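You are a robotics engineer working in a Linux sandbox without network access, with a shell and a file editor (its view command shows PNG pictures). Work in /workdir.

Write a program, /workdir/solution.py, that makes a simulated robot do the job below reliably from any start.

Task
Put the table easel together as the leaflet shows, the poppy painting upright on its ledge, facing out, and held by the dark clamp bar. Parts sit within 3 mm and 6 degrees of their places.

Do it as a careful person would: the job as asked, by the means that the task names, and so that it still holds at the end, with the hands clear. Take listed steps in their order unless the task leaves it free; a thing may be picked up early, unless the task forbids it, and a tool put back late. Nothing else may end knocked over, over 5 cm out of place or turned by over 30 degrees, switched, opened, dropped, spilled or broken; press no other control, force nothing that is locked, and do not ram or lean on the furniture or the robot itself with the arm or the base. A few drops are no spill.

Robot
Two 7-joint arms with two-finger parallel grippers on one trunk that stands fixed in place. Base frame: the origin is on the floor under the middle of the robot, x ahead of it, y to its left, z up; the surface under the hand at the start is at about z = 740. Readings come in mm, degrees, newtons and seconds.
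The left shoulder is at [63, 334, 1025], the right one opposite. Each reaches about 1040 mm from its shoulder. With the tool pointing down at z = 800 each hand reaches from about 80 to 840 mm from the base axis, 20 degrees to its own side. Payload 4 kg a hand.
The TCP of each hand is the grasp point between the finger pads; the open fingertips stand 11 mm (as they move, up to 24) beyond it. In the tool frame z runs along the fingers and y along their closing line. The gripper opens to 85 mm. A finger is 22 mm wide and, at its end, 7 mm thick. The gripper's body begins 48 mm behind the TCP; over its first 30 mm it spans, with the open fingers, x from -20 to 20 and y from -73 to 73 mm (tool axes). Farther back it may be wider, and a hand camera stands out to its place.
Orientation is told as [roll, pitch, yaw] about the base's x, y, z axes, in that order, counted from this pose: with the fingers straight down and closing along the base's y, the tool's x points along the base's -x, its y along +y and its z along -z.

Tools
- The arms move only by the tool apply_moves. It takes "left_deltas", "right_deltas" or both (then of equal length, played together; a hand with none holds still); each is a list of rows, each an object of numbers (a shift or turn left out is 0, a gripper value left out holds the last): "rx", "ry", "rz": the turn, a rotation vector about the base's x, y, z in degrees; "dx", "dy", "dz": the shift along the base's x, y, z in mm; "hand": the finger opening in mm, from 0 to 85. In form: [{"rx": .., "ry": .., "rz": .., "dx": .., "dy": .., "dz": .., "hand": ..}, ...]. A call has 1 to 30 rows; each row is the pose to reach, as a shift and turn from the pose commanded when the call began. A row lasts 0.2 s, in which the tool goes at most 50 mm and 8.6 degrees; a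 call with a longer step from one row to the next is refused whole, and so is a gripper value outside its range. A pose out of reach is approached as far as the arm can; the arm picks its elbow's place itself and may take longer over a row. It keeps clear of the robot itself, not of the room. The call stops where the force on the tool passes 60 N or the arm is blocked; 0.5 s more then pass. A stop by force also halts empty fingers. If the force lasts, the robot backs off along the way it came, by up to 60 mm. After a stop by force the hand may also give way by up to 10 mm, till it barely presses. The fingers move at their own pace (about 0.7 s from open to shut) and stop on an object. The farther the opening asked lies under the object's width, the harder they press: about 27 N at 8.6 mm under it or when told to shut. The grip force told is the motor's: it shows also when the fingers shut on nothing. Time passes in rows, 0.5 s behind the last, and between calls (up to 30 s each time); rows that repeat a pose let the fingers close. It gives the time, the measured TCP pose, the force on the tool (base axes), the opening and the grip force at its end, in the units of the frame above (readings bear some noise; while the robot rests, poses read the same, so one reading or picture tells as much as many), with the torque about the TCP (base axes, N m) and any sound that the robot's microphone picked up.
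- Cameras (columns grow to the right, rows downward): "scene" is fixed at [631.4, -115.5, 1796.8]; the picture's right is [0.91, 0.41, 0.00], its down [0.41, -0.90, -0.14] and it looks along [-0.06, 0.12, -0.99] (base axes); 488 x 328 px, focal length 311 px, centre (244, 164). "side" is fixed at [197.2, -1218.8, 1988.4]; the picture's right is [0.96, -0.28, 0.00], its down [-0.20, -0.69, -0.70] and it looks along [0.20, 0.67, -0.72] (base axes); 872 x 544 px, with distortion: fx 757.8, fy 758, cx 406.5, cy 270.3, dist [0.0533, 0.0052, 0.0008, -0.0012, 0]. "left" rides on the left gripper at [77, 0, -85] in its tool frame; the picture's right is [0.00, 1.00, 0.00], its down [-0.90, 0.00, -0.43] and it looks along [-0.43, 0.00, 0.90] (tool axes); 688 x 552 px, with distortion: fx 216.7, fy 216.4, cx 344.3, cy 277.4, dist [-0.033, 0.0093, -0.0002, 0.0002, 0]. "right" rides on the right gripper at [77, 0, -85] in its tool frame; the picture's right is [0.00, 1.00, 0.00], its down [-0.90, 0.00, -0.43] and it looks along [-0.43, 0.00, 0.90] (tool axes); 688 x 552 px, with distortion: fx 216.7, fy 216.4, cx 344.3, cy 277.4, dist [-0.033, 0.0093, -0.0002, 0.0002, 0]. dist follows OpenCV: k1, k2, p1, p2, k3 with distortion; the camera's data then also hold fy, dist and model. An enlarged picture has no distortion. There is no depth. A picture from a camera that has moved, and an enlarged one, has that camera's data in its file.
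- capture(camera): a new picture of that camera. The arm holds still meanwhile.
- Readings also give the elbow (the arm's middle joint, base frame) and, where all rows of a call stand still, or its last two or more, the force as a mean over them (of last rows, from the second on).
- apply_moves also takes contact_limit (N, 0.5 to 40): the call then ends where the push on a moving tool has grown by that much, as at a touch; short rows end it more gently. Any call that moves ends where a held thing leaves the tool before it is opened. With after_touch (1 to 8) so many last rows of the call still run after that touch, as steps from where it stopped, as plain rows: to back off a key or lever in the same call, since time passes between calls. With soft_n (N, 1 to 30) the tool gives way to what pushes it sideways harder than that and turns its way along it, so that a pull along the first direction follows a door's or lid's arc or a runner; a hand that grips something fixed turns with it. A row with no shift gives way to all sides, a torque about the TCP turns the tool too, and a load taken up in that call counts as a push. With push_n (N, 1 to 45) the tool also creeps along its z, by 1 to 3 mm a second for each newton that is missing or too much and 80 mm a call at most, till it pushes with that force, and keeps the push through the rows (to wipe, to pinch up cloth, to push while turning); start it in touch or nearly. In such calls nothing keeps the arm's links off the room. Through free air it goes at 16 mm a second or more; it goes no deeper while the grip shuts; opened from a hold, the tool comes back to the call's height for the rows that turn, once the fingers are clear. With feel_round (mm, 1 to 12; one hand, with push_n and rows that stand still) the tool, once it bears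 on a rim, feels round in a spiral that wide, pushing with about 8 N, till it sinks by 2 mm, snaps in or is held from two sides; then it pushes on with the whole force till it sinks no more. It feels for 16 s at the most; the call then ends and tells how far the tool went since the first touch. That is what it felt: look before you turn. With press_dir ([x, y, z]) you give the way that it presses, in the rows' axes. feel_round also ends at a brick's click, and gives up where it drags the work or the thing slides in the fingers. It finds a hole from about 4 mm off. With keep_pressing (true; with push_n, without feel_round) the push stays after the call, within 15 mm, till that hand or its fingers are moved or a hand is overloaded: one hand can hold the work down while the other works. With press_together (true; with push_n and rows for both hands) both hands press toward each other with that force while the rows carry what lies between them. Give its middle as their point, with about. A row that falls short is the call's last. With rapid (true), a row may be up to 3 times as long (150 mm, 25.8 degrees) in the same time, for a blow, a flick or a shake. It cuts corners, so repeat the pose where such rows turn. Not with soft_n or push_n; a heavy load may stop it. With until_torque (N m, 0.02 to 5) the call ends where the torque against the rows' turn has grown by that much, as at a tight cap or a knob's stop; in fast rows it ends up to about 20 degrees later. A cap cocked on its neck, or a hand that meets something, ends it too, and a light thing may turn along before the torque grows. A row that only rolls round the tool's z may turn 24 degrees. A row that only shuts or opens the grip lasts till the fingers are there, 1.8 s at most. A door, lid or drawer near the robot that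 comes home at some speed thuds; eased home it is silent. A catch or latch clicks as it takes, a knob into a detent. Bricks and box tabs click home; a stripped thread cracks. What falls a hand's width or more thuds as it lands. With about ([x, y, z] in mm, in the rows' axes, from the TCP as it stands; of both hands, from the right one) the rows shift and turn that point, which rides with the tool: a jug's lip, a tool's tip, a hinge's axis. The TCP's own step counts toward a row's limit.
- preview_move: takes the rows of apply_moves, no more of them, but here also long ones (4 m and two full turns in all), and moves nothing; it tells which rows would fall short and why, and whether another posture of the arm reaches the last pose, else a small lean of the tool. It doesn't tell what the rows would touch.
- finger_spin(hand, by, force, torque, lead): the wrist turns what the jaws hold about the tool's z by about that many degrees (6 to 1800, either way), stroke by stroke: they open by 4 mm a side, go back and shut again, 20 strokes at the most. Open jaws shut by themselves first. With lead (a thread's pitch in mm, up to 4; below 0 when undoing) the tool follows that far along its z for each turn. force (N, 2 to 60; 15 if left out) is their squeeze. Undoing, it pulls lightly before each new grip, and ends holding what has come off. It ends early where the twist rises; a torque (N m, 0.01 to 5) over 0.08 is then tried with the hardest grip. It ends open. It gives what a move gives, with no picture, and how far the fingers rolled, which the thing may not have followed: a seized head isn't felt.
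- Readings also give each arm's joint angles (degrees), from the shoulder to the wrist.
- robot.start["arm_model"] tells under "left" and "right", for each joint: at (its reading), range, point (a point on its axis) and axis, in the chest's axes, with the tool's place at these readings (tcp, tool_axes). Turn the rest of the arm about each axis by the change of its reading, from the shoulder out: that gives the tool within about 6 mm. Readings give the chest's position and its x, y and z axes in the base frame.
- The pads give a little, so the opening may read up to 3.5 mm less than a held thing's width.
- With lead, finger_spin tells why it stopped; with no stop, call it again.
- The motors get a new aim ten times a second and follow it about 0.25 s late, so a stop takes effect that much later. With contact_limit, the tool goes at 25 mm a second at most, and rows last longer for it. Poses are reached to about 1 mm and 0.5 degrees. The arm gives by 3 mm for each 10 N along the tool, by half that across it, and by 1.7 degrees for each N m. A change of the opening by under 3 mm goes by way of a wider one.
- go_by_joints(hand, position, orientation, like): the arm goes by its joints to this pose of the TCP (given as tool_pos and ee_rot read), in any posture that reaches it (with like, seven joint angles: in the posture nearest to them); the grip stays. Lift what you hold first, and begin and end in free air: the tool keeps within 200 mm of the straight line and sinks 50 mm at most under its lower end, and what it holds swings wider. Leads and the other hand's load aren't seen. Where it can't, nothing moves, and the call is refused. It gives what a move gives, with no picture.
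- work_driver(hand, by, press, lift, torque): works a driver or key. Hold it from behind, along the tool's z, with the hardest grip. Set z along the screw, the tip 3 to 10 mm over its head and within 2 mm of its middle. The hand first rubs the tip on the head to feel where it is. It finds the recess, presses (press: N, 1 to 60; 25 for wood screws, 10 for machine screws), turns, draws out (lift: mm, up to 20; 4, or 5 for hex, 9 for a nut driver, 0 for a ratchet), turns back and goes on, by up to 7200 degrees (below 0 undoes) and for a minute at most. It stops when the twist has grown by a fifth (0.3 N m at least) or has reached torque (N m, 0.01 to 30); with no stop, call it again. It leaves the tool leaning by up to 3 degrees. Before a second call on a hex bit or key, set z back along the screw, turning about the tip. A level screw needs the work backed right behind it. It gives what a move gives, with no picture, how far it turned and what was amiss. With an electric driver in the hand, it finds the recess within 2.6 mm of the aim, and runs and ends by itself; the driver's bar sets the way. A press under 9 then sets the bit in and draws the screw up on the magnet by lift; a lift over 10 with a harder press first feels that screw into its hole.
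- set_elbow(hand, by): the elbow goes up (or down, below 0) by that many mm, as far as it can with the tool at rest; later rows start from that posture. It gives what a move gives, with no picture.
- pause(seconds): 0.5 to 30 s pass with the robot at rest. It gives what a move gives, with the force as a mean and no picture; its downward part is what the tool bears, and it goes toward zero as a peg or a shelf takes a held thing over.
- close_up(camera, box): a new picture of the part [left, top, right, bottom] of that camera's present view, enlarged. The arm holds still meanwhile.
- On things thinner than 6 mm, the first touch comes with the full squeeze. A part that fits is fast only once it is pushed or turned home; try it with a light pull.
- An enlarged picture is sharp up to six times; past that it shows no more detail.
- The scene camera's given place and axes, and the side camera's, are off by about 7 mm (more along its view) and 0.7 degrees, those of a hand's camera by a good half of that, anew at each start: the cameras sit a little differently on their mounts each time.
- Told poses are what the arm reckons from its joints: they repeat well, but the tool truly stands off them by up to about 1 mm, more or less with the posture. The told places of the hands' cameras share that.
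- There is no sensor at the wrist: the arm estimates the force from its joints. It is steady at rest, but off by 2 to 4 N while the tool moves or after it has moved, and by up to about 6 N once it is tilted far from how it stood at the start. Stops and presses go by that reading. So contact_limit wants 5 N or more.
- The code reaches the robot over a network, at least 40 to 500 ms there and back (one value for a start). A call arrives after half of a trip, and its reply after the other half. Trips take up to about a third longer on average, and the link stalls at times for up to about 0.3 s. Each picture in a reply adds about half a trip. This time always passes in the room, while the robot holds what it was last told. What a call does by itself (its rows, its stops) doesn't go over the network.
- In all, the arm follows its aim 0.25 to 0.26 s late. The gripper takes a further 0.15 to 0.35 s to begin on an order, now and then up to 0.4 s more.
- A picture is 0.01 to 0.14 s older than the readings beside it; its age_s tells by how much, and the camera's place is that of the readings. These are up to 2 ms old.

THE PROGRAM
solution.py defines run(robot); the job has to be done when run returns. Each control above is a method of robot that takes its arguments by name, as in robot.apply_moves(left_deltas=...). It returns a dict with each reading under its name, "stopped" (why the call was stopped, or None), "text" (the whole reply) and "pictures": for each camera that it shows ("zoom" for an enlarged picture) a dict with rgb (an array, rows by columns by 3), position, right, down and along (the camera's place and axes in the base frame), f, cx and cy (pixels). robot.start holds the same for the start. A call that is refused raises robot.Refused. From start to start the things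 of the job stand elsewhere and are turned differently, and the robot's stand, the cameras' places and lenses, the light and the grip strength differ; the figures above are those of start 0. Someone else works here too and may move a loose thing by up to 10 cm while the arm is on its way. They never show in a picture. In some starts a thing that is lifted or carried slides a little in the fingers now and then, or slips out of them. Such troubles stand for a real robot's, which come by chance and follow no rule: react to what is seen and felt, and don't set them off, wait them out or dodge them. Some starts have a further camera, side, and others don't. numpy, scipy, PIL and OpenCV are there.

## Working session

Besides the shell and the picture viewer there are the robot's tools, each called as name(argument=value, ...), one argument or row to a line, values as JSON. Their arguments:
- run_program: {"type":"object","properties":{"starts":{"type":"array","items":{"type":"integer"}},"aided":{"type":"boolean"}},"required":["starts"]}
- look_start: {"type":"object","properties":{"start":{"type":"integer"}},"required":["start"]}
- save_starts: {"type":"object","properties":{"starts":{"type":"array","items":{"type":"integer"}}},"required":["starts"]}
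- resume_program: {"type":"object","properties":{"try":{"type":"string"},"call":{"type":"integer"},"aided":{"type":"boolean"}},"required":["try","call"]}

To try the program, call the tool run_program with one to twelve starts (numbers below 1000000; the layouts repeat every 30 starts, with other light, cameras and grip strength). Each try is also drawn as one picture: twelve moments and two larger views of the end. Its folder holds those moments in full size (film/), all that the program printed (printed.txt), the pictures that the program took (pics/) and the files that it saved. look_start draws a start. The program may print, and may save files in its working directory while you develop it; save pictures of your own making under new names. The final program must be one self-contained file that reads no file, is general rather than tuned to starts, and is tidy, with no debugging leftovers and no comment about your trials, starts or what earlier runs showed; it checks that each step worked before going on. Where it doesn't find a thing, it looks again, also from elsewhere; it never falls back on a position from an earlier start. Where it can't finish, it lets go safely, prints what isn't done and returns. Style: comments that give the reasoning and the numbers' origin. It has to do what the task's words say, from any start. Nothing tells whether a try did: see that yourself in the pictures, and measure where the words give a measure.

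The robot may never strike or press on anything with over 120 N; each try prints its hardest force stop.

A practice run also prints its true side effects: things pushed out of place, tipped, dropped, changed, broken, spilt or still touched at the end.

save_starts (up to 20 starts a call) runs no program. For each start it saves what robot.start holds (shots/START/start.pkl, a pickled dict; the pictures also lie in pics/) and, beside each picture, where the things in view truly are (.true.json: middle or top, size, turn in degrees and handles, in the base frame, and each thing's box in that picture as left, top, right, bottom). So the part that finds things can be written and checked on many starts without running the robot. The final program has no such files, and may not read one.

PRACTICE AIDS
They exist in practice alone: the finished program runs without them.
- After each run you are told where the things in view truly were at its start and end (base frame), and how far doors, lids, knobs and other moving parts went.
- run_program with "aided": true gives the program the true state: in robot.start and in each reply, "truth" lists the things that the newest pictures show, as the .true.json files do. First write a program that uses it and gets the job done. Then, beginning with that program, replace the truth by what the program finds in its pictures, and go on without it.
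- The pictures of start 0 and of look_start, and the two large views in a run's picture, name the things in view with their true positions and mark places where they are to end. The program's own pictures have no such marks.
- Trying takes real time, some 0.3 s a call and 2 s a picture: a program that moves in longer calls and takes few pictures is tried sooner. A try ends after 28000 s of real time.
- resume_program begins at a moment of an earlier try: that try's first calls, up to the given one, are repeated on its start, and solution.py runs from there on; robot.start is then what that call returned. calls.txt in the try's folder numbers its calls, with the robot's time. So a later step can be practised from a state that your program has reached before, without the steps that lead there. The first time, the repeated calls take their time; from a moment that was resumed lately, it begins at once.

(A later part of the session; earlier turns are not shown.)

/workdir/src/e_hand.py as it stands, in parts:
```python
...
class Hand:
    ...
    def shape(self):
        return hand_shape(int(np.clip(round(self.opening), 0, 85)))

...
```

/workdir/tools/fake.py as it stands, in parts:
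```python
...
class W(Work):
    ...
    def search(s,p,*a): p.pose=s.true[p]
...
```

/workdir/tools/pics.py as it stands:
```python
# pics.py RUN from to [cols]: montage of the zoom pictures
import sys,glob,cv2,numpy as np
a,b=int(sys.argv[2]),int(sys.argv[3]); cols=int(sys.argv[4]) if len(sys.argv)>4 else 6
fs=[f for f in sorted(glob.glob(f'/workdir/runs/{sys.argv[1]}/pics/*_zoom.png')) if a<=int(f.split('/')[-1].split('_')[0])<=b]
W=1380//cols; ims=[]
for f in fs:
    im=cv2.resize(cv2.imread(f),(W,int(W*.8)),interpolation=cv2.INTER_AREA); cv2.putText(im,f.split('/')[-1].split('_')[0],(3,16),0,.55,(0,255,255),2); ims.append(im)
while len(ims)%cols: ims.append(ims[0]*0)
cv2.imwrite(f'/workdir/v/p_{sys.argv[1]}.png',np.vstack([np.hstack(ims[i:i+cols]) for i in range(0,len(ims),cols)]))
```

```bash
cd /workdir; echo == 17; grep -E "^The|found post|pick|grasp|aside" runs/042_start17/dev.txt | cut -c1-170 | head -24; echo == 16; grep -vE "cand|review|moved.*(base|post|ledge)|^board" runs/042_start16/dev.txt | awk '/gremlin drops painting/{f=1} f' | sed 's/ J \[[^]]*\]//' | cut -c1-190 | head -75
```

```text
== 17
found post [ 470.05 -238.38  763.18] [   0.02  127.08 -127.46] (0.99, 481) err [0.05 0.62 0.18]
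found post [470.   269.53 763.43] [-89.93  -0.15  -0.05] (0.98, 485) err [-0.    0.53  0.43]
grasp left post 5 10 1
pick post [469.8  269.89 763.33] [ -0.11 127.14 127.24] (1.0, 166) err [-0.2   0.89  0.33]
The gremlin drops post 0.41 [476. 211. 921.]
The left post: it slipped out of the fingers.
found post [439.63 205.55 767.24] [-90.59 -48.85  30.49] (0.87, 498) err [-0.37  0.55  5.24]
grasp left post 5 10 None
grasp left post 5 10 None
aside [-0. -1. -0.] 0 4 0 None False
aside [-0. -1. -0.] 180 4 0 None False
aside [-0. -1. -0.] 90 4 3 0 [-22.39 186.93   0.    -0.    -0.    90.  ]
pick post [439.07 204.89 765.72] [-91.31 -48.99  29.95] (0.84, 235) err [-0.93 -0.11  3.72]
The left post: it had to be set down otherwise first.
found post [426.11 218.22 768.78] [ -56.76 -114.69   99.36] (0.94, 498) err [0.11 0.22 6.78]
grasp left post 5 10 6
pick post [425.87 218.99 768.21] [ 92.5  -45.67 -20.56] (0.59, 182) err [-0.13  0.99  6.21]
The left post: it no longer lies where it was seen.
found post [425.99 218.18 768.64] [ -57.32 -114.56   99.77] (0.93, 498) err [-0.01  0.18  6.64]
grasp left post 5 10 6
pick post [425.61 218.85 767.96] [ 92.19 -46.05 -20.17] (0.59, 182) err [-0.39  0.85  5.96]
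The left post: it no longer lies where it was seen.
found post [426.05 218.25 768.78] [ -57.19 -114.62   99.62] (0.93, 498) err [0.05 0.25 6.78]
grasp left post 5 10 6
== 16
The gremlin drops painting 0.32 [ 464. -176. 1071.]
   #414 t=909.2 r apply [465.0, -181.9, 1133.2] [0.6, -14.6, 89.6] F [1.4, 0.1, -1.8] o 16.4 0.2  heard: thud
   #415 t=911.2 r apply [465.0, -181.8, 1133.1] [0.6, -14.6, 89.6] F [1.3, -0.2, -2.4] o 0.0 28.1 
The painting: it slipped out of the fingers.
   #416 t=913.0 r apply [465.0, -181.9, 1133.1] [0.6, -14.6, 89.6] F [1.4, -0.3, -2.3] o 9.9 0.1 
   #417 t=915.4 r apply [465.6, -196.5, 1191.8] [0.5, -14.6, 89.6] F [2.6, 0.4, -0.8] o 9.9 0.0 
   #419 t=918.3 r apply [380.7, -99.0, 1053.4] [0.1, -0.1, 90.0] F [1.2, 1.0, -1.2] o 9.9 0.0 
   #422 t=921.9 r apply [547.3, -99.4, 1053.4] [0.1, -0.1, 90.0] F [1.7, 0.0, 0.0] o 9.9 0.0 
found painting [ 539.93 -175.19  763.31] [-109.15    1.71  139.46] (0.98, 496) err [ 0.93 -0.19 -0.69]
CHECKPOINT 423 cpu 227
   #425 t=955.3 r apply [366.1, -98.0, 862.6] [-7.1, 0.2, 90.0] F [2.5, -0.4, -1.4] o 9.9 0.1 
front painting [ 539.55 -174.97  763.87] [  3.42 103.82  -1.18] (0.99, 248) err [ 0.55  0.03 -0.13]
poppies 0.30814153211954654 70.8216276477146
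   #428 t=960.1 r apply [443.4, -403.8, 1087.1] [-0.1, 0.2, 90.0] F [2.6, 0.0, -1.2] o 9.9 0.1 
   #429 t=962.3 r apply [443.5, -403.8, 1087.1] [-0.1, 0.2, 90.0] F [2.7, 0.0, -1.2] o 84.8 0.0 
scoop right 15 6 None False
scoop right 10 6 None False
scoop right 7 6 None False
   #431 t=978.8 r apply [539.0, -280.7, 826.4] [55.1, 14.0, -2.8] F [1.2, 1.4, 0.5] o 38.5 0.1 
scoop right 5 12 0 (array([   0.  , -109.15,   60.  ]), array([-0.1 ,  0.83, -0.56]))
   #432 t=981.6 r apply [538.5, -281.1, 782.9] [55.1, 14.1, -2.8] F [0.6, 0.3, 2.9] o 38.0 0.1 {'contact_limit': 10}
   #433 t=983.1 r apply [540.6, -268.1, 783.3] [54.7, 13.9, -3.0] F [1.3, -6.8, 4.6] o 38.5 0.1 
   #434 t=985.1 r apply [539.4, -265.3, 781.9] [55.3, 14.1, -2.9] F [-1.1, 0.9, -1.3] o 12.5 38.1 
   #435 t=989.1 r apply [539.4, -265.5, 885.1] [54.9, 14.0, -2.6] F [0.1, 3.0, -1.6] o 9.9 37.1 
   #436 t=990.5 r apply [539.4, -265.5, 884.9] [54.9, 14.0, -2.6] F [0.1, 3.1, -1.5] o 9.9 37.6 
   #437 t=992.9 r apply [539.3, -265.4, 930.5] [54.9, 14.0, -2.6] F [0.1, 2.4, -2.6] o 9.9 38.3 
   #439 t=1000.1 r apply [338.4, -43.5, 1140.4] [88.6, -80.2, 1.4] F [1.9, 1.3, -2.0] o 9.9 37.7 
   #440 t=1003.2 r apply [338.2, -43.7, 931.7] [89.2, -80.6, 0.8] F [1.9, 1.6, -0.9] o 9.9 38.2 
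   #442 t=1008.8 l apply [526.1, 173.4, 897.8] [-17.1, -0.1, -25.0] F [-3.1, 0.3, -1.3] o 85.3 0.1 
  moved [ 0.37 -0.91 -0.62  0.01 -0.48  0.02] painting [340.92  63.5  949.89] [11.9   8.85 -0.99] (1.0, 59) err [11.92 -3.5   5.89]
  rel [-56.8    9.77  58.26  11.76  -0.76  -1.84]
   #446 t=1015.2 r apply [398.4, -42.4, 912.7] [42.2, -74.9, 48.4] F [1.5, 2.1, 2.5] o 9.9 37.5 
  moved [-1.78 -1.94 -4.75 -0.55  0.81  0.24] painting [394.39  76.41 896.58] [-4.43 10.85  1.97] (0.83, 194) err [ 8.39  8.41 -6.42]
  rel [-5.1   5.31  4.36 -4.25  1.38  2.53]
   #450 t=1021.7 r apply [396.5, -53.0, 901.3] [56.0, -78.9, 32.5] F [1.6, 4.3, 6.9] o 9.9 38.1 {'contact_limit': 10}
   #451 t=1023.2 r apply [397.0, -53.5, 901.1] [57.2, -79.0, 31.4] F [2.3, 3.5, 2.7] o 9.9 37.6 {'contact_limit': 5} stopped in row 3 (right hand): the force on the tool changed by as much a
  moved [ 0.08  0.02 -0.27  0.04  0.18 -0.04] painting [399.15  68.42 904.49] [3.6  9.85 0.01] (0.87, 227) err [10.15 10.42  0.49]
  rel [ 0.61  5.93 12.06  3.58  0.38 -0.04]
The painting: it didn't go in.
   #455 t=1029.3 r apply [397.1, -53.6, 928.8] [55.6, -78.9, 33.0] F [0.1, 2.5, -2.1] o 9.9 37.8 
   #457 t=1033.1 l apply [442.1, 404.2, 1086.7] [0.0, 0.0, -45.2] F [-2.3, 1.9, -1.7] o 85.3 0.0 
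posture change right 3.063687490698694 [ -19.26   11.32  -10.31   86.35    2.03   82.5  -171.11]
   #459 t=1040.4 r apply [432.4, -318.6, 1207.5] [-11.3, -17.3, 123.3] F [2.3, 0.4, -1.6] o 0.0 27.1  heard: thud stopped in row 29 (right hand): the held thing left the tool; the commanded 
The painting: it slipped out of the fingers.
   #460 t=1042.2 r apply [432.4, -318.6, 1207.3] [-11.3, -17.4, 123.3] F [2.3, 0.0, -1.3] o 9.9 0.1 
   #461 t=1044.5 r apply [432.2, -339.5, 1263.7] [-11.3, -17.4, 123.3] F [0.8, 0.9, -0.3] o 9.9 0.1 
   #463 t=1048.1 r apply [339.2, -187.5, 1053.9] [0.2, -0.1, 90.1] F [1.3, -0.5, 0.9] o 9.9 0.1 
   #466 t=1051.5 r apply [505.5, -187.8, 1053.7] [0.2, -0.1, 90.1] F [1.0, 0.4, -1.8] o 9.9 0.0 
found painting [ 382.87 -286.25  756.39] [-10.51  85.85  18.74] (1.0, 488) err [-0.13 -0.25 -1.61]
CHECKPOINT 467 cpu 275
   #469 t=1083.0 r apply [294.3, -209.3, 916.2] [0.0, 0.0, 90.1] F [2.3, 2.0, 1.3] o 9.9 0.1 
front painting [ 384.08 -285.8   756.82] [-11.03  88.27  18.2 ] (1.0, 245) err [ 1.08  0.2  -1.18]
poppies 0.0 None
   #472 t=1087.0 r apply [294.3, -209.3, 916.2] [0.0, 0.0, 90.1] F [2.3, 2.1, 1.9] o 9.9 0.2 
front painting [ 384.08 -285.78  756.84] [ 119.88   24.37 -118.15] (0.99, 245) err [ 1.08  0.22 -1.16]
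poppies 0.0 None
   #475 t=1091.4 r apply [444.0, -403.4, 1087.0] [0.0, 0.0, 90.1] F [2.1, 1.9, -1.8] o 9.9 0.0 
   #476 t=1093.8 r apply [443.9, -403.3, 1087.1] [0.0, 0.0, 90.1] F [2.2, 2.0, -1.4] o 85.3 0.0 
scoop right 15 0 None False
scoop right 10 12 None False
scoop right 7 20 None False
scoop right 5 28 None False
scoop right 3.5 31 None False
scoop left 15 0 None False
scoop left 10 0 None False
scoop left 7 0 None False
scoop left 5 0 None False
scoop left 3.5 0 None False
The painting: there is no way to take it.
   #478 t=1127.0 r apply [299.7, -208.8, 1053.6] [0.0, 0.0, 90.0] F [2.7, 0.7, -0.7] o 85.3 0.0 
   #481 t=1130.4 r apply [465.9, -209.2, 1053.7] [0.0, 0.0, 90.1] F [0.8, -0.8, -0.5] o 85.3 0.1 
CHECKPOINT 482 cpu 323
   #484 t=1135.5 r apply [294.4, -209.5, 916.4] [0.0, 0.0, 90.1] F [2.2, -0.6, -0.8] o 85.3 0.2 
front painting [ 384.11 -285.83  756.89] [-11.03  88.4   18.22] (1.0, 246) err [ 1.11  0.17 -1.11]
poppies 0.0 None
```

```bash
cd /workdir && for s in 21 22; do echo == $s; awk '/gremlin drops clamp/{f=1} f' runs/042_start$s/dev.txt | grep -E "clamp|CHECKPOINT" | cut -c1-200 | head -24; done
```

```text
== 21
The gremlin drops clamp bar 0.68 [ 496.  136. 1073.]
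The clamp bar: it slipped out of the fingers.
   cand clamp bar [560.49 261.44 760.78] 0.95 528 -2.9
   cand clamp bar [560.4  261.41 761.07] 0.62 572 -2.5
   cand clamp bar [545.52 262.72 757.35] 0.39 525 -3.8
   cand clamp bar [702.53  50.11 746.72] 0.27 578 -20.5
found clamp bar [560.49 261.44 760.78] [ 1.08  1.08 86.9 ] (0.95, 528) err [-0.51 -0.56 -1.22]
CHECKPOINT 465 cpu 234
grasp clamp bar 5 10 2
pick clamp bar [561.08 261.68 757.63] [-0.27  0.08 86.48] (1.0, 268) err [ 0.08 -0.32 -4.37]
  moved [ 0.05 -0.03 -0.03 -0.02 -0.    0.01] clamp bar [ 465.92   13.58 1046.52] [-0.08 -0.25 -0.97] (0.97, 385) err [-0.08 -0.42 -6.48]
  moved [ 0.03 -0.03 -0.01 -0.02  0.02  0.  ] clamp bar [ 467.35   12.86 1024.  ] [-0.04 -0.1  -0.52] (0.96, 480) err [ 0.35 -0.14 -6.  ]
  moved [ 0.03 -0.07 -0.04 -0.03  0.02  0.  ] clamp bar [ 467.5    12.8  1004.66] [-0.11 -0.29 -0.19] (0.98, 563) err [ 0.5  -0.2  -6.34]
  moved [ 0.04 -0.13  0.22 -0.04 -0.05  0.01] clamp bar [467.36  14.1  960.85] [-0.24  0.21 -0.23] (0.94, 416) err [ 0.36  0.1  -6.15]
  moved [-0.01 -0.04  0.1  -0.06  0.08  0.03] clamp bar [466.83  13.71 960.65] [ 0.    1.45 -0.18] (0.91, 455) err [-0.17 -0.29 -6.35]
INSPECT clamp bar 512 (array([-0.58, -0.1 , -0.6 , -0.02,  1.56,  0.06]), np.True_)
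CHECKPOINT 512 cpu 243
CHECKPOINT 534 cpu 251
CHECKPOINT 589 cpu 259
  moved [ 0.14 -0.01  0.09  0.07 -0.04  0.01] clamp bar [467.16  14.81 960.72] [ 0.04  1.53 -0.14] (0.79, 666) err [ 0.16 -0.19 -6.28]
CHECK [('left post', np.True_, True, -0.1, 0.6), ('right post', np.True_, True, 0.0, 0.7), ('left peg', None, True, 0.3, 0.9), ('right peg', None, True, 0.6, 0.8), ('ledge', np.True_, True, -0.5, 1.0)
== 22
The gremlin drops clamp bar 0.44 [ 559.  188. 1076.]
The clamp bar: it slipped out of the fingers.
   cand clamp bar [659.48 204.74 753.13] 0.73 578 -1.3
   cand clamp bar [658.74 204.25 749.19] 0.52 554 -6.0
   cand clamp bar [658.72 220.57 747.99] 0.53 574 -11.7
   cand clamp bar [655.62 220.97 752.84] 0.42 554 -10.8
   cand clamp bar [659.48 204.74 753.13] 0.73 578 -1.3
   cand clamp bar [658.31 204.19 747.86] 0.55 547 -4.9
   cand clamp bar [657.64 220.66 752.13] 0.54 567 -11.0
   cand clamp bar [664.35 171.93 748.12] 0.4 554 -5.0
   cand clamp bar [777.71 145.69 770.23] 0.23 312 2.3
   cand clamp bar [774.27 141.43 758.71] 0.37 305 -10.6
   cand clamp bar [654.1  200.62 763.54] 0.41 485 -12.7
   cand clamp bar [678.67  35.68 777.62] 0.29 275 -3.3
   cand clamp bar [677.6   87.36 778.02] 0.32 442 8.6
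   cand clamp bar [701.37  64.51 760.92] 0.46 290 -9.1
   cand clamp bar [476.27 210.04 780.73] 0.4 446 -2.8
   cand clamp bar [651.79 196.67 772.44] 0.41 471 -2.3
   cand clamp bar [478.47 206.95 766.83] 0.33 269 -10.1
   cand clamp bar [451.87 206.96 768.25] 0.31 276 -10.1
   cand clamp bar [478.58 206.97 766.11] 0.32 262 -10.1
   cand clamp bar [435.63 205.6  759.39] 0.14 255 -24.0
   cand clamp bar [478.47 206.95 766.83] 0.33 269 -10.1
   cand clamp bar [451.87 206.96 768.25] 0.31 276 -10.1
```

```bash
cd /workdir && grep -E "NOT FOUND|^The" runs/042_start18/dev.txt | uniq -c | cut -c1-120; grep -h "^found" runs/042*/dev.txt | grep -v NOT | python3 -c "
import sys,re,numpy as np
for l in sys.stdin:
    m=re.search(r'err \[(.*)\]',l)
    if m and np.abs(np.array(m[1].split(),float)).max()>2.7: print(l.strip()[:150])
"; grep -n "pick post" -B2 runs/042_start17/dev.txt | grep "#" | cut -c1-20 | head -4 | tr '\n' ' '; python3 tools/pics.py 042_start17 66 112 4
```

```text
      1 The gremlin drops post 0.14 [370. 318. 914.]
      1 The left post: it slipped out of the fingers.
      1 The gremlin drops post 0.02 [ 369. -190.  829.]
      1 The right post: it slipped out of the fingers.
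      1 The gremlin drops ledge 0.19 [442. 319. 914.]
      1 The ledge: it slipped out of the fingers.
      1 The gremlin drops painting 0.39 [ 503. -157. 1099.]
      1 The painting: it slipped out of the fingers.
      3 found painting NOT FOUND
      1 The gremlin drops clamp bar 0.08 [563. 369. 873.]
      2 The clamp bar: it slipped out of the fingers.
      1 The gremlin drops top rail 0.02 [ 477. -157.  822.]
      1 The top rail: it slipped out of the fingers.
      1 The easel is together and has been checked.
found post [318.49 314.37 764.51] [-90.66   0.37  -0.34] (0.91, 496) err [-1.51 -3.63  1.51]
found post [439.63 205.55 767.24] [-90.59 -48.85  30.49] (0.87, 498) err [-0.37  0.55  5.24]
found post [426.11 218.22 768.78] [ -56.76 -114.69   99.36] (0.94, 498) err [0.11 0.22 6.78]
found post [425.99 218.18 768.64] [ -57.32 -114.56   99.77] (0.93, 498) err [-0.01  0.18  6.64]
found post [426.05 218.25 768.78] [ -57.19 -114.62   99.62] (0.93, 498) err [0.05 0.25 6.78]
found post [425.97 218.04 768.81] [ -57.17 -114.69   99.5 ] (0.93, 498) err [-0.03  0.04  6.81]
found post [426.08 218.16 768.64] [ -56.98 -114.56   99.66] (0.93, 498) err [0.08 0.16 6.64]
found post [426.08 218.37 768.81] [ -57.3  -114.58   99.72] (0.94, 498) err [0.08 0.37 6.81]
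found post [426.07 218.15 768.88] [ -56.89 -114.63   99.53] (0.93, 498) err [0.07 0.15 6.88]
found post [425.93 218.35 768.78] [ -57.17 -114.56   99.7 ] (0.93, 498) err [-0.07  0.35  6.78]
104-   #61 t=169.1 l 153-   #83 t=242.8 l 188-   #106 t=301.7  213-   #119 t=336.7  
```

View /workdir/v/p_042_start17.png

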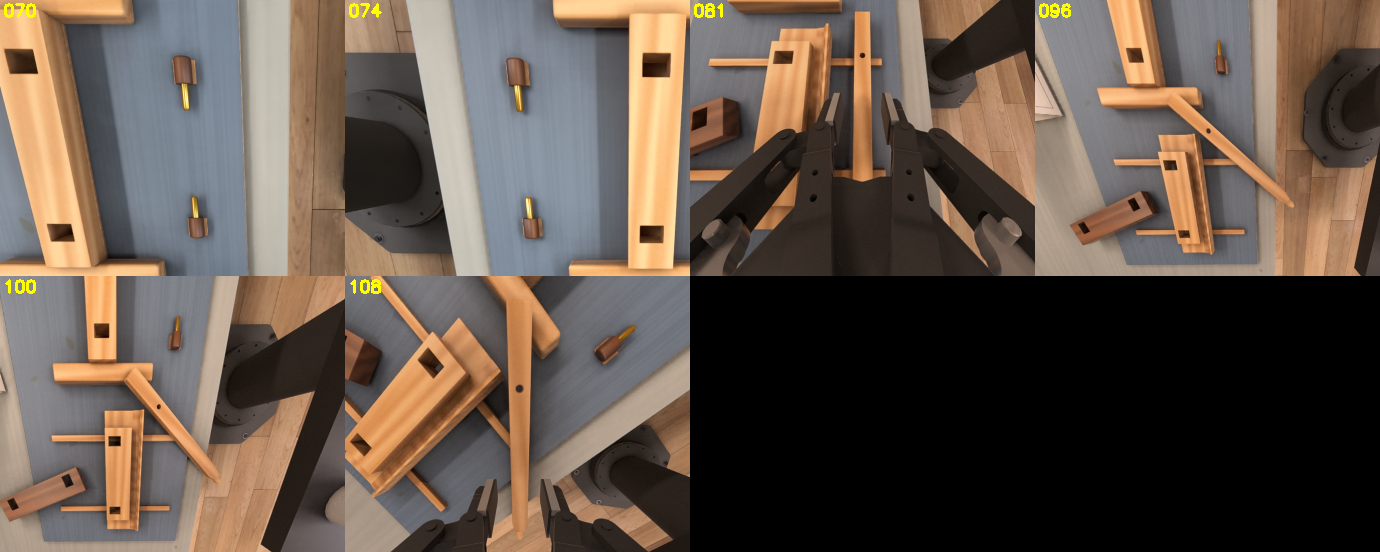

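```bash
cd /workdir && sed -n 146,192p runs/042_start17/dev.txt | grep -vE "review|^board" | cut -c1-200; OMP_NUM_THREADS=1 timeout 500 python3 tools/replay.py 042_start17 from=80 pick scene 2>&1 | tail -3; ls v/r_* | head -4
```

```text
CHECKPOINT 78 cpu 108
grasp left post 5 10 None
grasp left post 5 10 None
   #80 t=226.6 l apply [436.6, 404.1, 1087.9] [0.0, 0.1, 134.9] F [0.6, 0.9, 0.3] o 10.0 0.1 J [-3, 9, 9, 88, -1, 82, 58] 
   #81 t=229.1 l apply [436.7, 404.1, 1087.7] [0.0, 0.1, 134.9] F [0.1, 0.8, -0.2] o 84.8 0.1 J [-3, 9, 9, 88, -1, 82, 58] 
aside [-0. -1. -0.] 0 4 0 None False
aside [-0. -1. -0.] 180 4 0 None False
   #83 t=242.8 l apply [418.8, 210.2, 844.8] [-7.0, 11.2, 139.2] F [0.3, 1.5, -0.5] o 34.0 0.1 J [24, 20, 5, 128, 2, 17, 18] 
aside [-0. -1. -0.] 90 4 3 0 [-22.39 186.93   0.    -0.    -0.    90.  ]
pick post [439.07 204.89 765.72] [-91.31 -48.99  29.95] (0.84, 235) err [-0.93 -0.11  3.72]
   #85 t=245.4 l apply [420.7, 209.1, 828.9] [-7.4, 11.8, 139.1] F [0.4, 0.0, -0.1] o 34.0 0.1 J [25, 23, 5, 130, 2, 12, 17] 
   #86 t=248.2 l apply [431.4, 207.0, 785.0] [-7.4, 11.8, 139.1] F [0.2, 1.1, 0.2] o 34.0 0.0 J [24, 31, 5, 130, 2, 4, 17] {'contact_limit': 10}
   #87 t=250.2 l apply [431.5, 207.0, 785.0] [-7.4, 11.9, 139.1] F [-0.1, 1.2, 0.3] o 20.0 22.4 J [24, 31, 5, 130, 2, 4, 17] 
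   #88 t=252.7 l apply [431.4, 207.4, 830.5] [-7.5, 11.8, 139.1] F [0.9, 1.2, -0.8] o 20.0 21.6 J [24, 23, 5, 128, 2, 14, 17] 
   #90 t=258.7 l apply [428.6, 207.1, 831.8] [-7.4, 10.9, -130.9] F [0.5, 0.6, -0.8] o 20.0 21.0 J [56, 36, 41, 112, -15, 43, -58] 
   #91 t=261.6 l apply [429.0, 207.4, 789.5] [-7.5, 11.2, -130.8] F [-0.2, 0.8, 0.8] o 20.0 21.7 J [54, 41, 37, 114, -18, 36, -57] {'contact_limit': 10} stopped in row 10 (left hand): the force on the
   #92 t=262.8 l apply [428.9, 207.3, 789.4] [-7.4, 11.2, -130.8] F [-1.1, 1.1, 4.8] o 20.0 22.0 J [54, 41, 37, 114, -18, 36, -57] {'contact_limit': 10}
   #93 t=265.1 l apply [428.9, 207.1, 789.5] [-7.4, 11.2, -130.8] F [0.4, 0.8, -0.1] o 30.0 0.0 J [54, 41, 37, 114, -18, 36, -57] 
   #94 t=267.5 l apply [427.4, 193.0, 845.5] [-7.2, 11.2, -130.7] F [0.3, 1.0, -1.7] o 30.0 0.1 J [59, 35, 42, 111, -14, 45, -61] 
The left post: it had to be set down otherwise first.
   #96 t=271.0 l apply [348.6, 137.5, 1054.8] [-0.2, 0.1, -90.2] F [0.1, 0.1, -1.0] o 30.0 0.0 J [84, 7, 58, 99, -6, 76, -114] 
   #99 t=274.6 l apply [515.0, 136.7, 1054.6] [-0.3, 0.2, -90.2] F [-0.6, 0.8, -0.2] o 30.0 0.2 J [53, 32, 55, 72, -25, 88, -91] 
   cand post [426.12 218.24 768.8 ] 0.94 498 -3.6
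   cand post [437.89 232.05 765.4 ] 0.49 500 -9.1
   cand post [426.11 218.22 768.78] 0.94 498 -3.6
   cand post [442.85 237.8  767.81] 0.48 485 -5.3
found post [426.11 218.22 768.78] [ -56.76 -114.69   99.36] (0.94, 498) err [0.11 0.22 6.78]
CHECKPOINT 100 cpu 130
posture change left 18.24643267131491 [ 46.62  24.64  86.75  89.34 -24.61  89.24  -4.81]
   #102 t=287.4 l apply [436.5, 404.1, 1088.1] [0.0, -0.1, -90.2] F [0.7, 1.4, 0.0] o 30.0 0.1 J [37, 14, 63, 89, -13, 84, -63] 
   #103 t=289.9 l apply [436.6, 404.0, 1088.0] [-0.1, -0.1, -90.2] F [0.5, 1.2, 0.8] o 85.2 0.1 J [37, 14, 63, 89, -13, 84, -63] 
   #104 t=293.7 l go_by [437.5, 403.8, 1088.1] [-0.2, 0.0, -134.8] F [0.5, 2.1, 0.5] o 85.2 0.1 J [45, 23, 83, 89, -22, 88, -7] 
   #106 t=301.7 l apply [392.5, 198.5, 820.6] [18.7, 51.2, -118.9] F [-0.1, 1.3, -0.8] o 34.0 0.0 J [94, 53, 41, 133, 57, 24, -171] 
grasp left post 5 10 6
pick post [425.87 218.99 768.21] [ 92.5  -45.67 -20.56] (0.59, 182) err [-0.13  0.99  6.21]
The left post: it no longer lies where it was seen.
   #109 t=307.8 l apply [342.3, 141.9, 1055.0] [0.2, 0.2, -90.3] F [-0.5, 1.9, 0.1] o 34.0 0.1 J [81, 5, 52, 101, -4, 75, -117] 
Not done: left post, right post, left peg, right peg, ledge, painting, clamp bar, top rail (10 tries at the left post came to nothing).
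   #202 t=574.5 l go_by [436.5, 404.4, 1088.2] [0.0, 0.1, -135.2] F [0.5, 0.3, 0.8] o 84.8 0.0 J [-46, 14, -45, 86, 10, 83, -44] 
cpu 107 real 106
v/r_084_pick.png
v/r_100_scene.png
v/r_107_pick.png
v/r_113_scene.png
```

```bash
cd /workdir && python3 -c "
import cv2,numpy as np
a,b,c=[cv2.imread('v/r_%s.png'%n) for n in ('084_pick','107_pick','100_scene')]
cv2.imwrite('v/m.png',np.vstack([np.hstack([a,b])[:, :c.shape[1]],c[:, :a.shape[1]+b.shape[1]]]) if a.shape==b.shape else c)"
```

```text
(no output)
```

View /workdir/v/m.png

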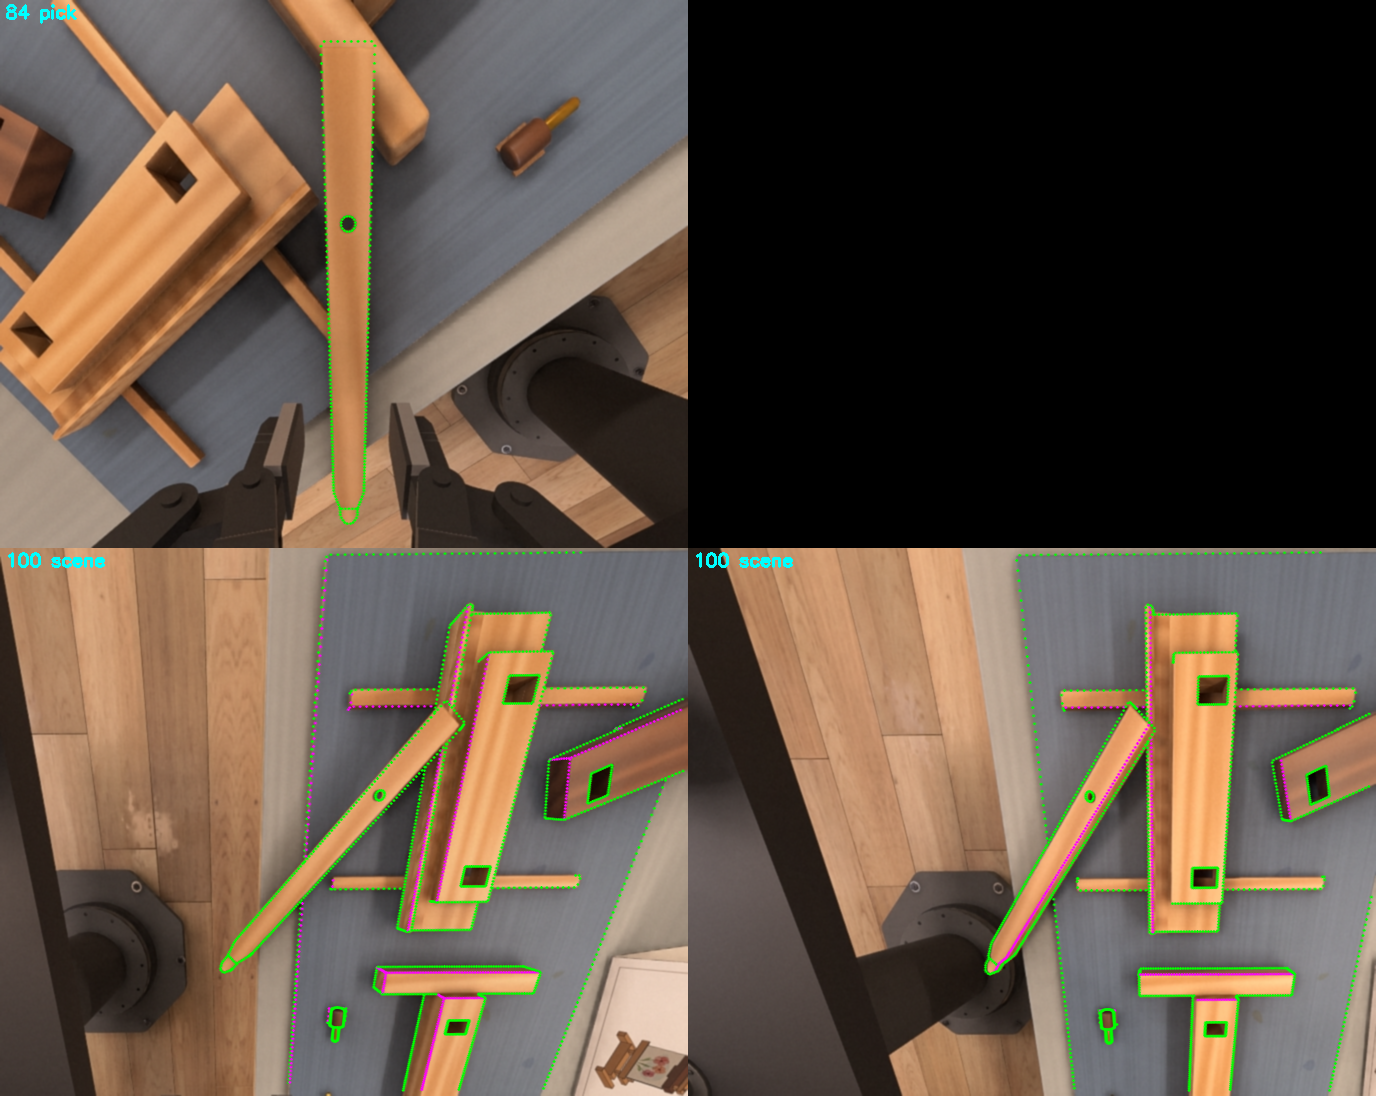

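```bash
cd /workdir && wc -l src/*.py && cat src/a_geom.py src/b_shapes.py
```

```text
    95 src/a_geom.py
   151 src/b_shapes.py
   316 src/c_vision.py
    94 src/d_kin.py
   100 src/dev_rec.py
   162 src/e_hand.py
   187 src/f_bench.py
   196 src/g_survey.py
   286 src/h_steps.py
   264 src/i_handling.py
   321 src/j_work.py
    78 src/probe_lib.py
  2250 total
"""Puts the table easel together in the leaflet's order: posts, pegs, ledge, painting, clamp bar, top rail.

The joints have a few tenths of a mm of play, while a camera's told place is off by several mm. So the
hand cameras are first calibrated on the easel's base, and each held part is measured in the same pictures
as its joint. Parts are found by fitting their shapes to the edges in the pictures. They go in by feel,
as the base stands loose, and each is looked at once it is let go. After a setback (a slip, a part that
was moved, a catch) the program finds out anew how things stand and goes on from there.
"""

import collections
import contextlib
import functools
import itertools

import cv2
import numpy as np
from scipy.spatial import ConvexHull
from scipy.spatial.transform import Rotation
from scipy.stats import qmc

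# ---------------------------------------------------------------------------
# Poses: 4x4 matrices in mm; angles in degrees
# ---------------------------------------------------------------------------


def unit(v):
    v = np.asarray(v, float)
    return v / np.maximum(np.linalg.norm(v, axis=-1, keepdims=True), 1e-12)


def pose(axes=np.eye(3), at=(0, 0, 0)):
    T = np.eye(4)
    T[:3, :3], T[:3, 3] = axes, at
    return T


def shift(x=0.0, y=0.0, z=0.0):
    return pose(at=(x, y, z))


def turn(x=0.0, y=0.0, z=0.0):
    """The turn by a rotation vector."""
    return pose(Rotation.from_rotvec([x, y, z], degrees=True).as_matrix())


def inv(T):
    return pose(T[:3, :3].T, -T[:3, :3].T @ T[:3, 3])


def apply(T, points):
    return np.asarray(points, float) @ T[:3, :3].T + T[:3, 3]


def rotvec(R):
    return Rotation.from_matrix(R).as_rotvec(degrees=True)


def gap(A, B):
    """Shift and rotation vector (base axes) that lead from pose A to pose B."""
    return np.r_[B[:3, 3] - A[:3, 3], rotvec(B[:3, :3] @ A[:3, :3].T)]


def apart(A, B):
    """Distance and angle between two poses."""
    g = gap(A, B)
    return np.linalg.norm(g[:3]), np.linalg.norm(g[3:])


def moved(A, g):
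    """The inverse of gap()."""
    return pose(turn(*g[3:])[:3, :3] @ A[:3, :3], A[:3, 3] + g[:3])


def between(A, B, mm, degrees):
    """Poses from A (left out) to B, in equal steps no longer than given."""
    dist, angle = apart(A, B)
    n = int(max(1, np.ceil(dist / mm), np.ceil(angle / degrees)))
    g = gap(A, B)
    return [moved(A, g * i / n) for i in range(1, n + 1)]


def through(poses, mm, degrees):
    return [T for A, B in zip(poses, poses[1:]) for T in between(A, B, mm, degrees)]


def onto(a, b):
    """The rotation vector that turns direction a onto direction b."""
    axis = np.cross(a, b)
    return unit(axis) * np.degrees(np.arctan2(np.linalg.norm(axis), a @ b))


X, Y, Z = np.eye(3)
DOWN = pose(np.diag([-1.0, 1.0, -1.0]))  # the tool at roll = pitch = yaw = 0


# ---------------------------------------------------------------------------
# Shapes: unions of convex solids, for fitting pictures and for keeping clear
# ---------------------------------------------------------------------------

# The hand camera on its mount as told (tool frame; its x right, y down, z ahead).
MOUNT = shift(77, 0, -84.6) @ turn(y=-25.46) @ turn(z=90)


def box(x0, x1, y0, y1, z0, z1):
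    return np.array(list(itertools.product((x0, x1), (y0, y1), (z0, z1))), float)


def prism(outline, y0, y1):
    """An (x, z) outline drawn out along y."""
    return np.array([(x, y, z) for x, z in outline for y in (y0, y1)], float)


def circle(radius, x=0.0, z=0.0, sides=16):
    return [(x + radius * np.cos(a), z + radius * np.sin(a)) for a in np.arange(sides) * 2 * np.pi / sides]


class Shape:
    """Solids (each given by its corners), and the rims of holes: (corners, outward normal of the face)."""

    def __init__(self, solids, rims=(), spacing=2.5, rounding=0.0):
        self.solids, self.rims, self.planes = solids, rims, []
        self.corners = np.vstack(solids)
        self.middle = (self.corners.min(0) + self.corners.max(0)) / 2
        self.radius = np.linalg.norm(self.corners - self.middle, axis=1).max()
        edges = []  # two ends, the normals of the two faces, the solid's number, the edge's radius
        for k, (corners, radius) in enumerate(zip(solids, np.broadcast_to(rounding, len(solids)))):
            planes = np.unique(ConvexHull(corners).equations.round(5) + 0.0, axis=0)
            self.planes.append(planes)
            on = np.abs(corners @ planes[:, :3].T + planes[:, 3]) < 0.02
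            for i, j in zip(*np.nonzero(np.triu(on.T.astype(int) @ on == 2, 1))):
                edges.append((*corners[on[:, i] & on[:, j]], planes[i, :3], planes[j, :3], k, radius))
        for corners, normal in rims:
            for a, b in zip(corners, np.roll(corners, 1, 0)):
                edges.append((a, b, normal, unit(corners.mean(0) - (a + b) / 2), -1, 0.0))
        rows = []
        for number, (a, b, n1, n2, k, radius) in enumerate(edges):
            count = max(1, round(np.linalg.norm(b - a) / (spacing if k >= 0 else 1.5)))
            t = (np.arange(count)[:, None] + 0.5) / count
            rows.append(np.c_[a + t * (b - a), np.tile(np.r_[unit(b - a), n1, n2, k, radius, number], (count, 1))])
        rows = np.vstack(rows)
        self.cloud = rows[:, :3]
        # Where two solids meet there is no edge to be seen.
        for k, planes in enumerate(self.planes):
            inside = (rows[:, :3] @ planes[:, :3].T + planes[:, 3]).max(1) < 0.05
            rows = rows[~inside | (rows[:, 12] == k) | (rows[:, 12] < 0)]
        self.points, self.tangents, self.normal1, self.normal2 = (rows[:, i:i + 3] for i in (0, 3, 6, 9))
        self.is_rim, self.rounding, self.edge = rows[:, 12] < 0, rows[:, 13], rows[:, 14].astype(int)

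    def distance(self, points):
        """How far points lie outside (a lower bound; below 0 inside)."""
        return np.min([(planes[:, :3] @ points.T + planes[:, 3:]).max(0) for planes in self.planes], 0)

    def hides(self, points, eye, grown=0.0):
        """Which points it hides from the eye."""
        hidden = np.zeros(len(points), bool)
        for planes in self.planes:
            at_eye = (planes[:, :3] @ eye + planes[:, 3] - grown)[:, None]
            if at_eye.max() < 0:  # the camera's own housing
                continue
            at_point = planes[:, :3] @ points.T + planes[:, 3:] - grown
            slope = at_eye - at_point
            cut = -at_point / np.where(np.abs(slope) < 1e-9, 1e-9, slope)
            enter = np.where(slope <= -1e-9, cut, 0).max(0).clip(0, None)
            leave = np.where(slope > -1e-9, cut, 1).min(0).clip(None, 1)
            hidden |= enter < leave
        return hidden


def clearance(a, A, b, B, far=30.0):
    """The room between shape a at pose A and shape b at pose B; no more than far."""
    room = far
    for one, other, T in ((a, b, inv(B) @ A), (b, a, inv(A) @ B)):
        low, high = other.corners.min(0) - far, other.corners.max(0) + far
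        corners = apply(T, one.corners)
        if (corners.max(0) < low).any() or (corners.min(0) > high).any():
            return far
        points = apply(T, one.cloud)
        points = points[((points > low) & (points < high)).all(1)]
        if len(points):
            room = min(room, other.distance(points).min())
    return room


def mortises(half_x, half_y, *faces):
    """The rims of the two rectangular holes for the posts, on faces given as (z, +1 or -1)."""
    return [(np.array([(i * half_x, y + j * half_y, z) for i, j in ((-1, -1), (1, -1), (1, 1), (-1, 1))]),
             np.array([0.0, 0.0, way])) for y in (-POST_Y, POST_Y) for z, way in faces]


# The kit, as measured in calibrated close-ups. Each part's axes are those of the finished easel:
# x to its back, y to the robot's left, z up. The bars have their origin under the middle between
# their two holes, a post in its foot, a peg where head and shaft meet.
POST_Y = 60.0
HOLE_Z = 62.0  # a post's peg hole, above its foot
BASE = Shape([box(-20, 20, -90, 90, 0, 38), box(-75, 75, 90, 112, 0, 26), box(-75, 75, -112, -90, 0, 26)],
             mortises(10.3, 7.3, (38, 1)), rounding=[0.5, 2, 2])
POST = Shape([prism([(-10, 0), (10, 0), (10, 225), (6, 240), (-6, 240), (-10, 225)], -7, 7),
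              prism([(-6, 240), (6, 240), (6, 251), (2.5, 258), (-2.5, 258), (-6, 251)], -4, 4)],
             [(prism(circle(3.3, z=HOLE_Z), 7 * way, 0)[::2], np.array([0.0, way, 0.0])) for way in (-1, 1)],
             rounding=0.8)
PEG = Shape([np.vstack([prism(circle(7), 0, 16.5), prism(circle(5.5), 18, 0)[::2]]),
             np.vstack([prism(circle(3), -16.7, 0), prism(circle(1.8), -18, 0)[::2]])], spacing=1.2)
LEDGE = Shape([box(-47, 16, -105, 105, 0, 14), box(-28, 16, -80, 80, 14, 28),
               prism([(-47, 14), (-42, 14), (-42, 21), (-44, 25), (-47, 25)], -105, 105)],
              mortises(10.6, 7.6, (28, 1), (0, -1)), rounding=0.5)
CLAMP = Shape([box(-28, 16, -85, 85, 0, 22), box(-28, -24, -30, 30, -7, 0)],
              mortises(10.7, 7.7, (22, 1), (0, -1)), rounding=0.5)
RAIL = Shape([box(-12, 12, -80, 80, 0, 14)], mortises(6.5, 4.5, (14, 1), (0, -1)), rounding=0.5)
PAINTING = Shape([box(-5, 5, -90, 90, 0, 120)])
# The drawing board, from the middle of its top: the plate, four battens, the painting's stand, the pegs' cradles.
BOARD = Shape([box(-150, 150, -400, 400, -8, 0)]
              + [box(-125, end, y - 5, y + 5, 0, 8) for y, end in ((320, 100), (190, 100), (-190, -15), (-310, -15))]
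              + [box(x, x + 7, -300, -180, 0, 14) for x in (32.5, 50.5)]
              + [box(x, x + 3, y, y + 16, 0, 3) for x in (-114, -99) for y in (-68, 52)], spacing=5)
# Only to keep clear of, also from the board's top: the table, and the room behind the board in which
# the leaflet leans back (265 mm high, at 54 degrees).
TABLE = Shape([box(-400, 700, -800, 800, -60, -8)], spacing=200)
LEAFLET = Shape([prism([(160, -8), (352, 257), (480, -8)], -360, 360)], spacing=15)


def fingertip(opening):
    """How far the fingertips stand beyond the TCP: they swing on 57 mm links, from 11 mm when open."""
    return np.sqrt(57.15 ** 2 - (opening / 2 - 4.9) ** 2) - 33


@functools.lru_cache(None)
def hand_shape(opening):
    """The gripper with its camera and wrist (tool frame): as told, and as pictures of it show."""
    y, tip = opening / 2, fingertip(opening)
    knuckle = (57 + 0.13 * opening, -61 - 0.2 * opening)

    def link(outline, width):  # a (y, z) outline drawn out along x
        return prism(outline, -width / 2, width / 2)[:, [1, 0, 2]]

    finger = [box(-11, 11, y, y + 7, tip - 38, tip), box(-8, 8, y + 7, y + 12, tip - 40, tip - 7),
              link([(y + 2, tip - 38), (y + 14, tip - 38), (y + 32, tip - 48), knuckle,
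                    (knuckle[0] - 3, knuckle[1] - 8), (30, -86)], 28),
              link([(y + 2, tip - 52), (y + 14, tip - 58), (20, -84), (6, -78)], 39)]
    # The wrist widens in this model, to leave more room where it swings wider.
    wrist = np.array([(x, y, z) for radius, z in ((41, -95), (62, -340)) for x, y in circle(radius, sides=8)])
    camera = apply(MOUNT, box(-20, 20, -15, 15, -25, 4))
    palm = link([(-16, -48), (16, -48), (38, -76), (38, -95), (-38, -95), (-38, -76)], 32)
    fittings = [box(30, 75, -46, 46, -165, -126), box(30, 75, -8, 8, -126, -98), box(-56, -30, -16, 16, -124, -84)]
    return Shape(finger + [solid * (1, -1, 1) for solid in finger] + [palm, wrist, camera] + fittings, spacing=5)
```

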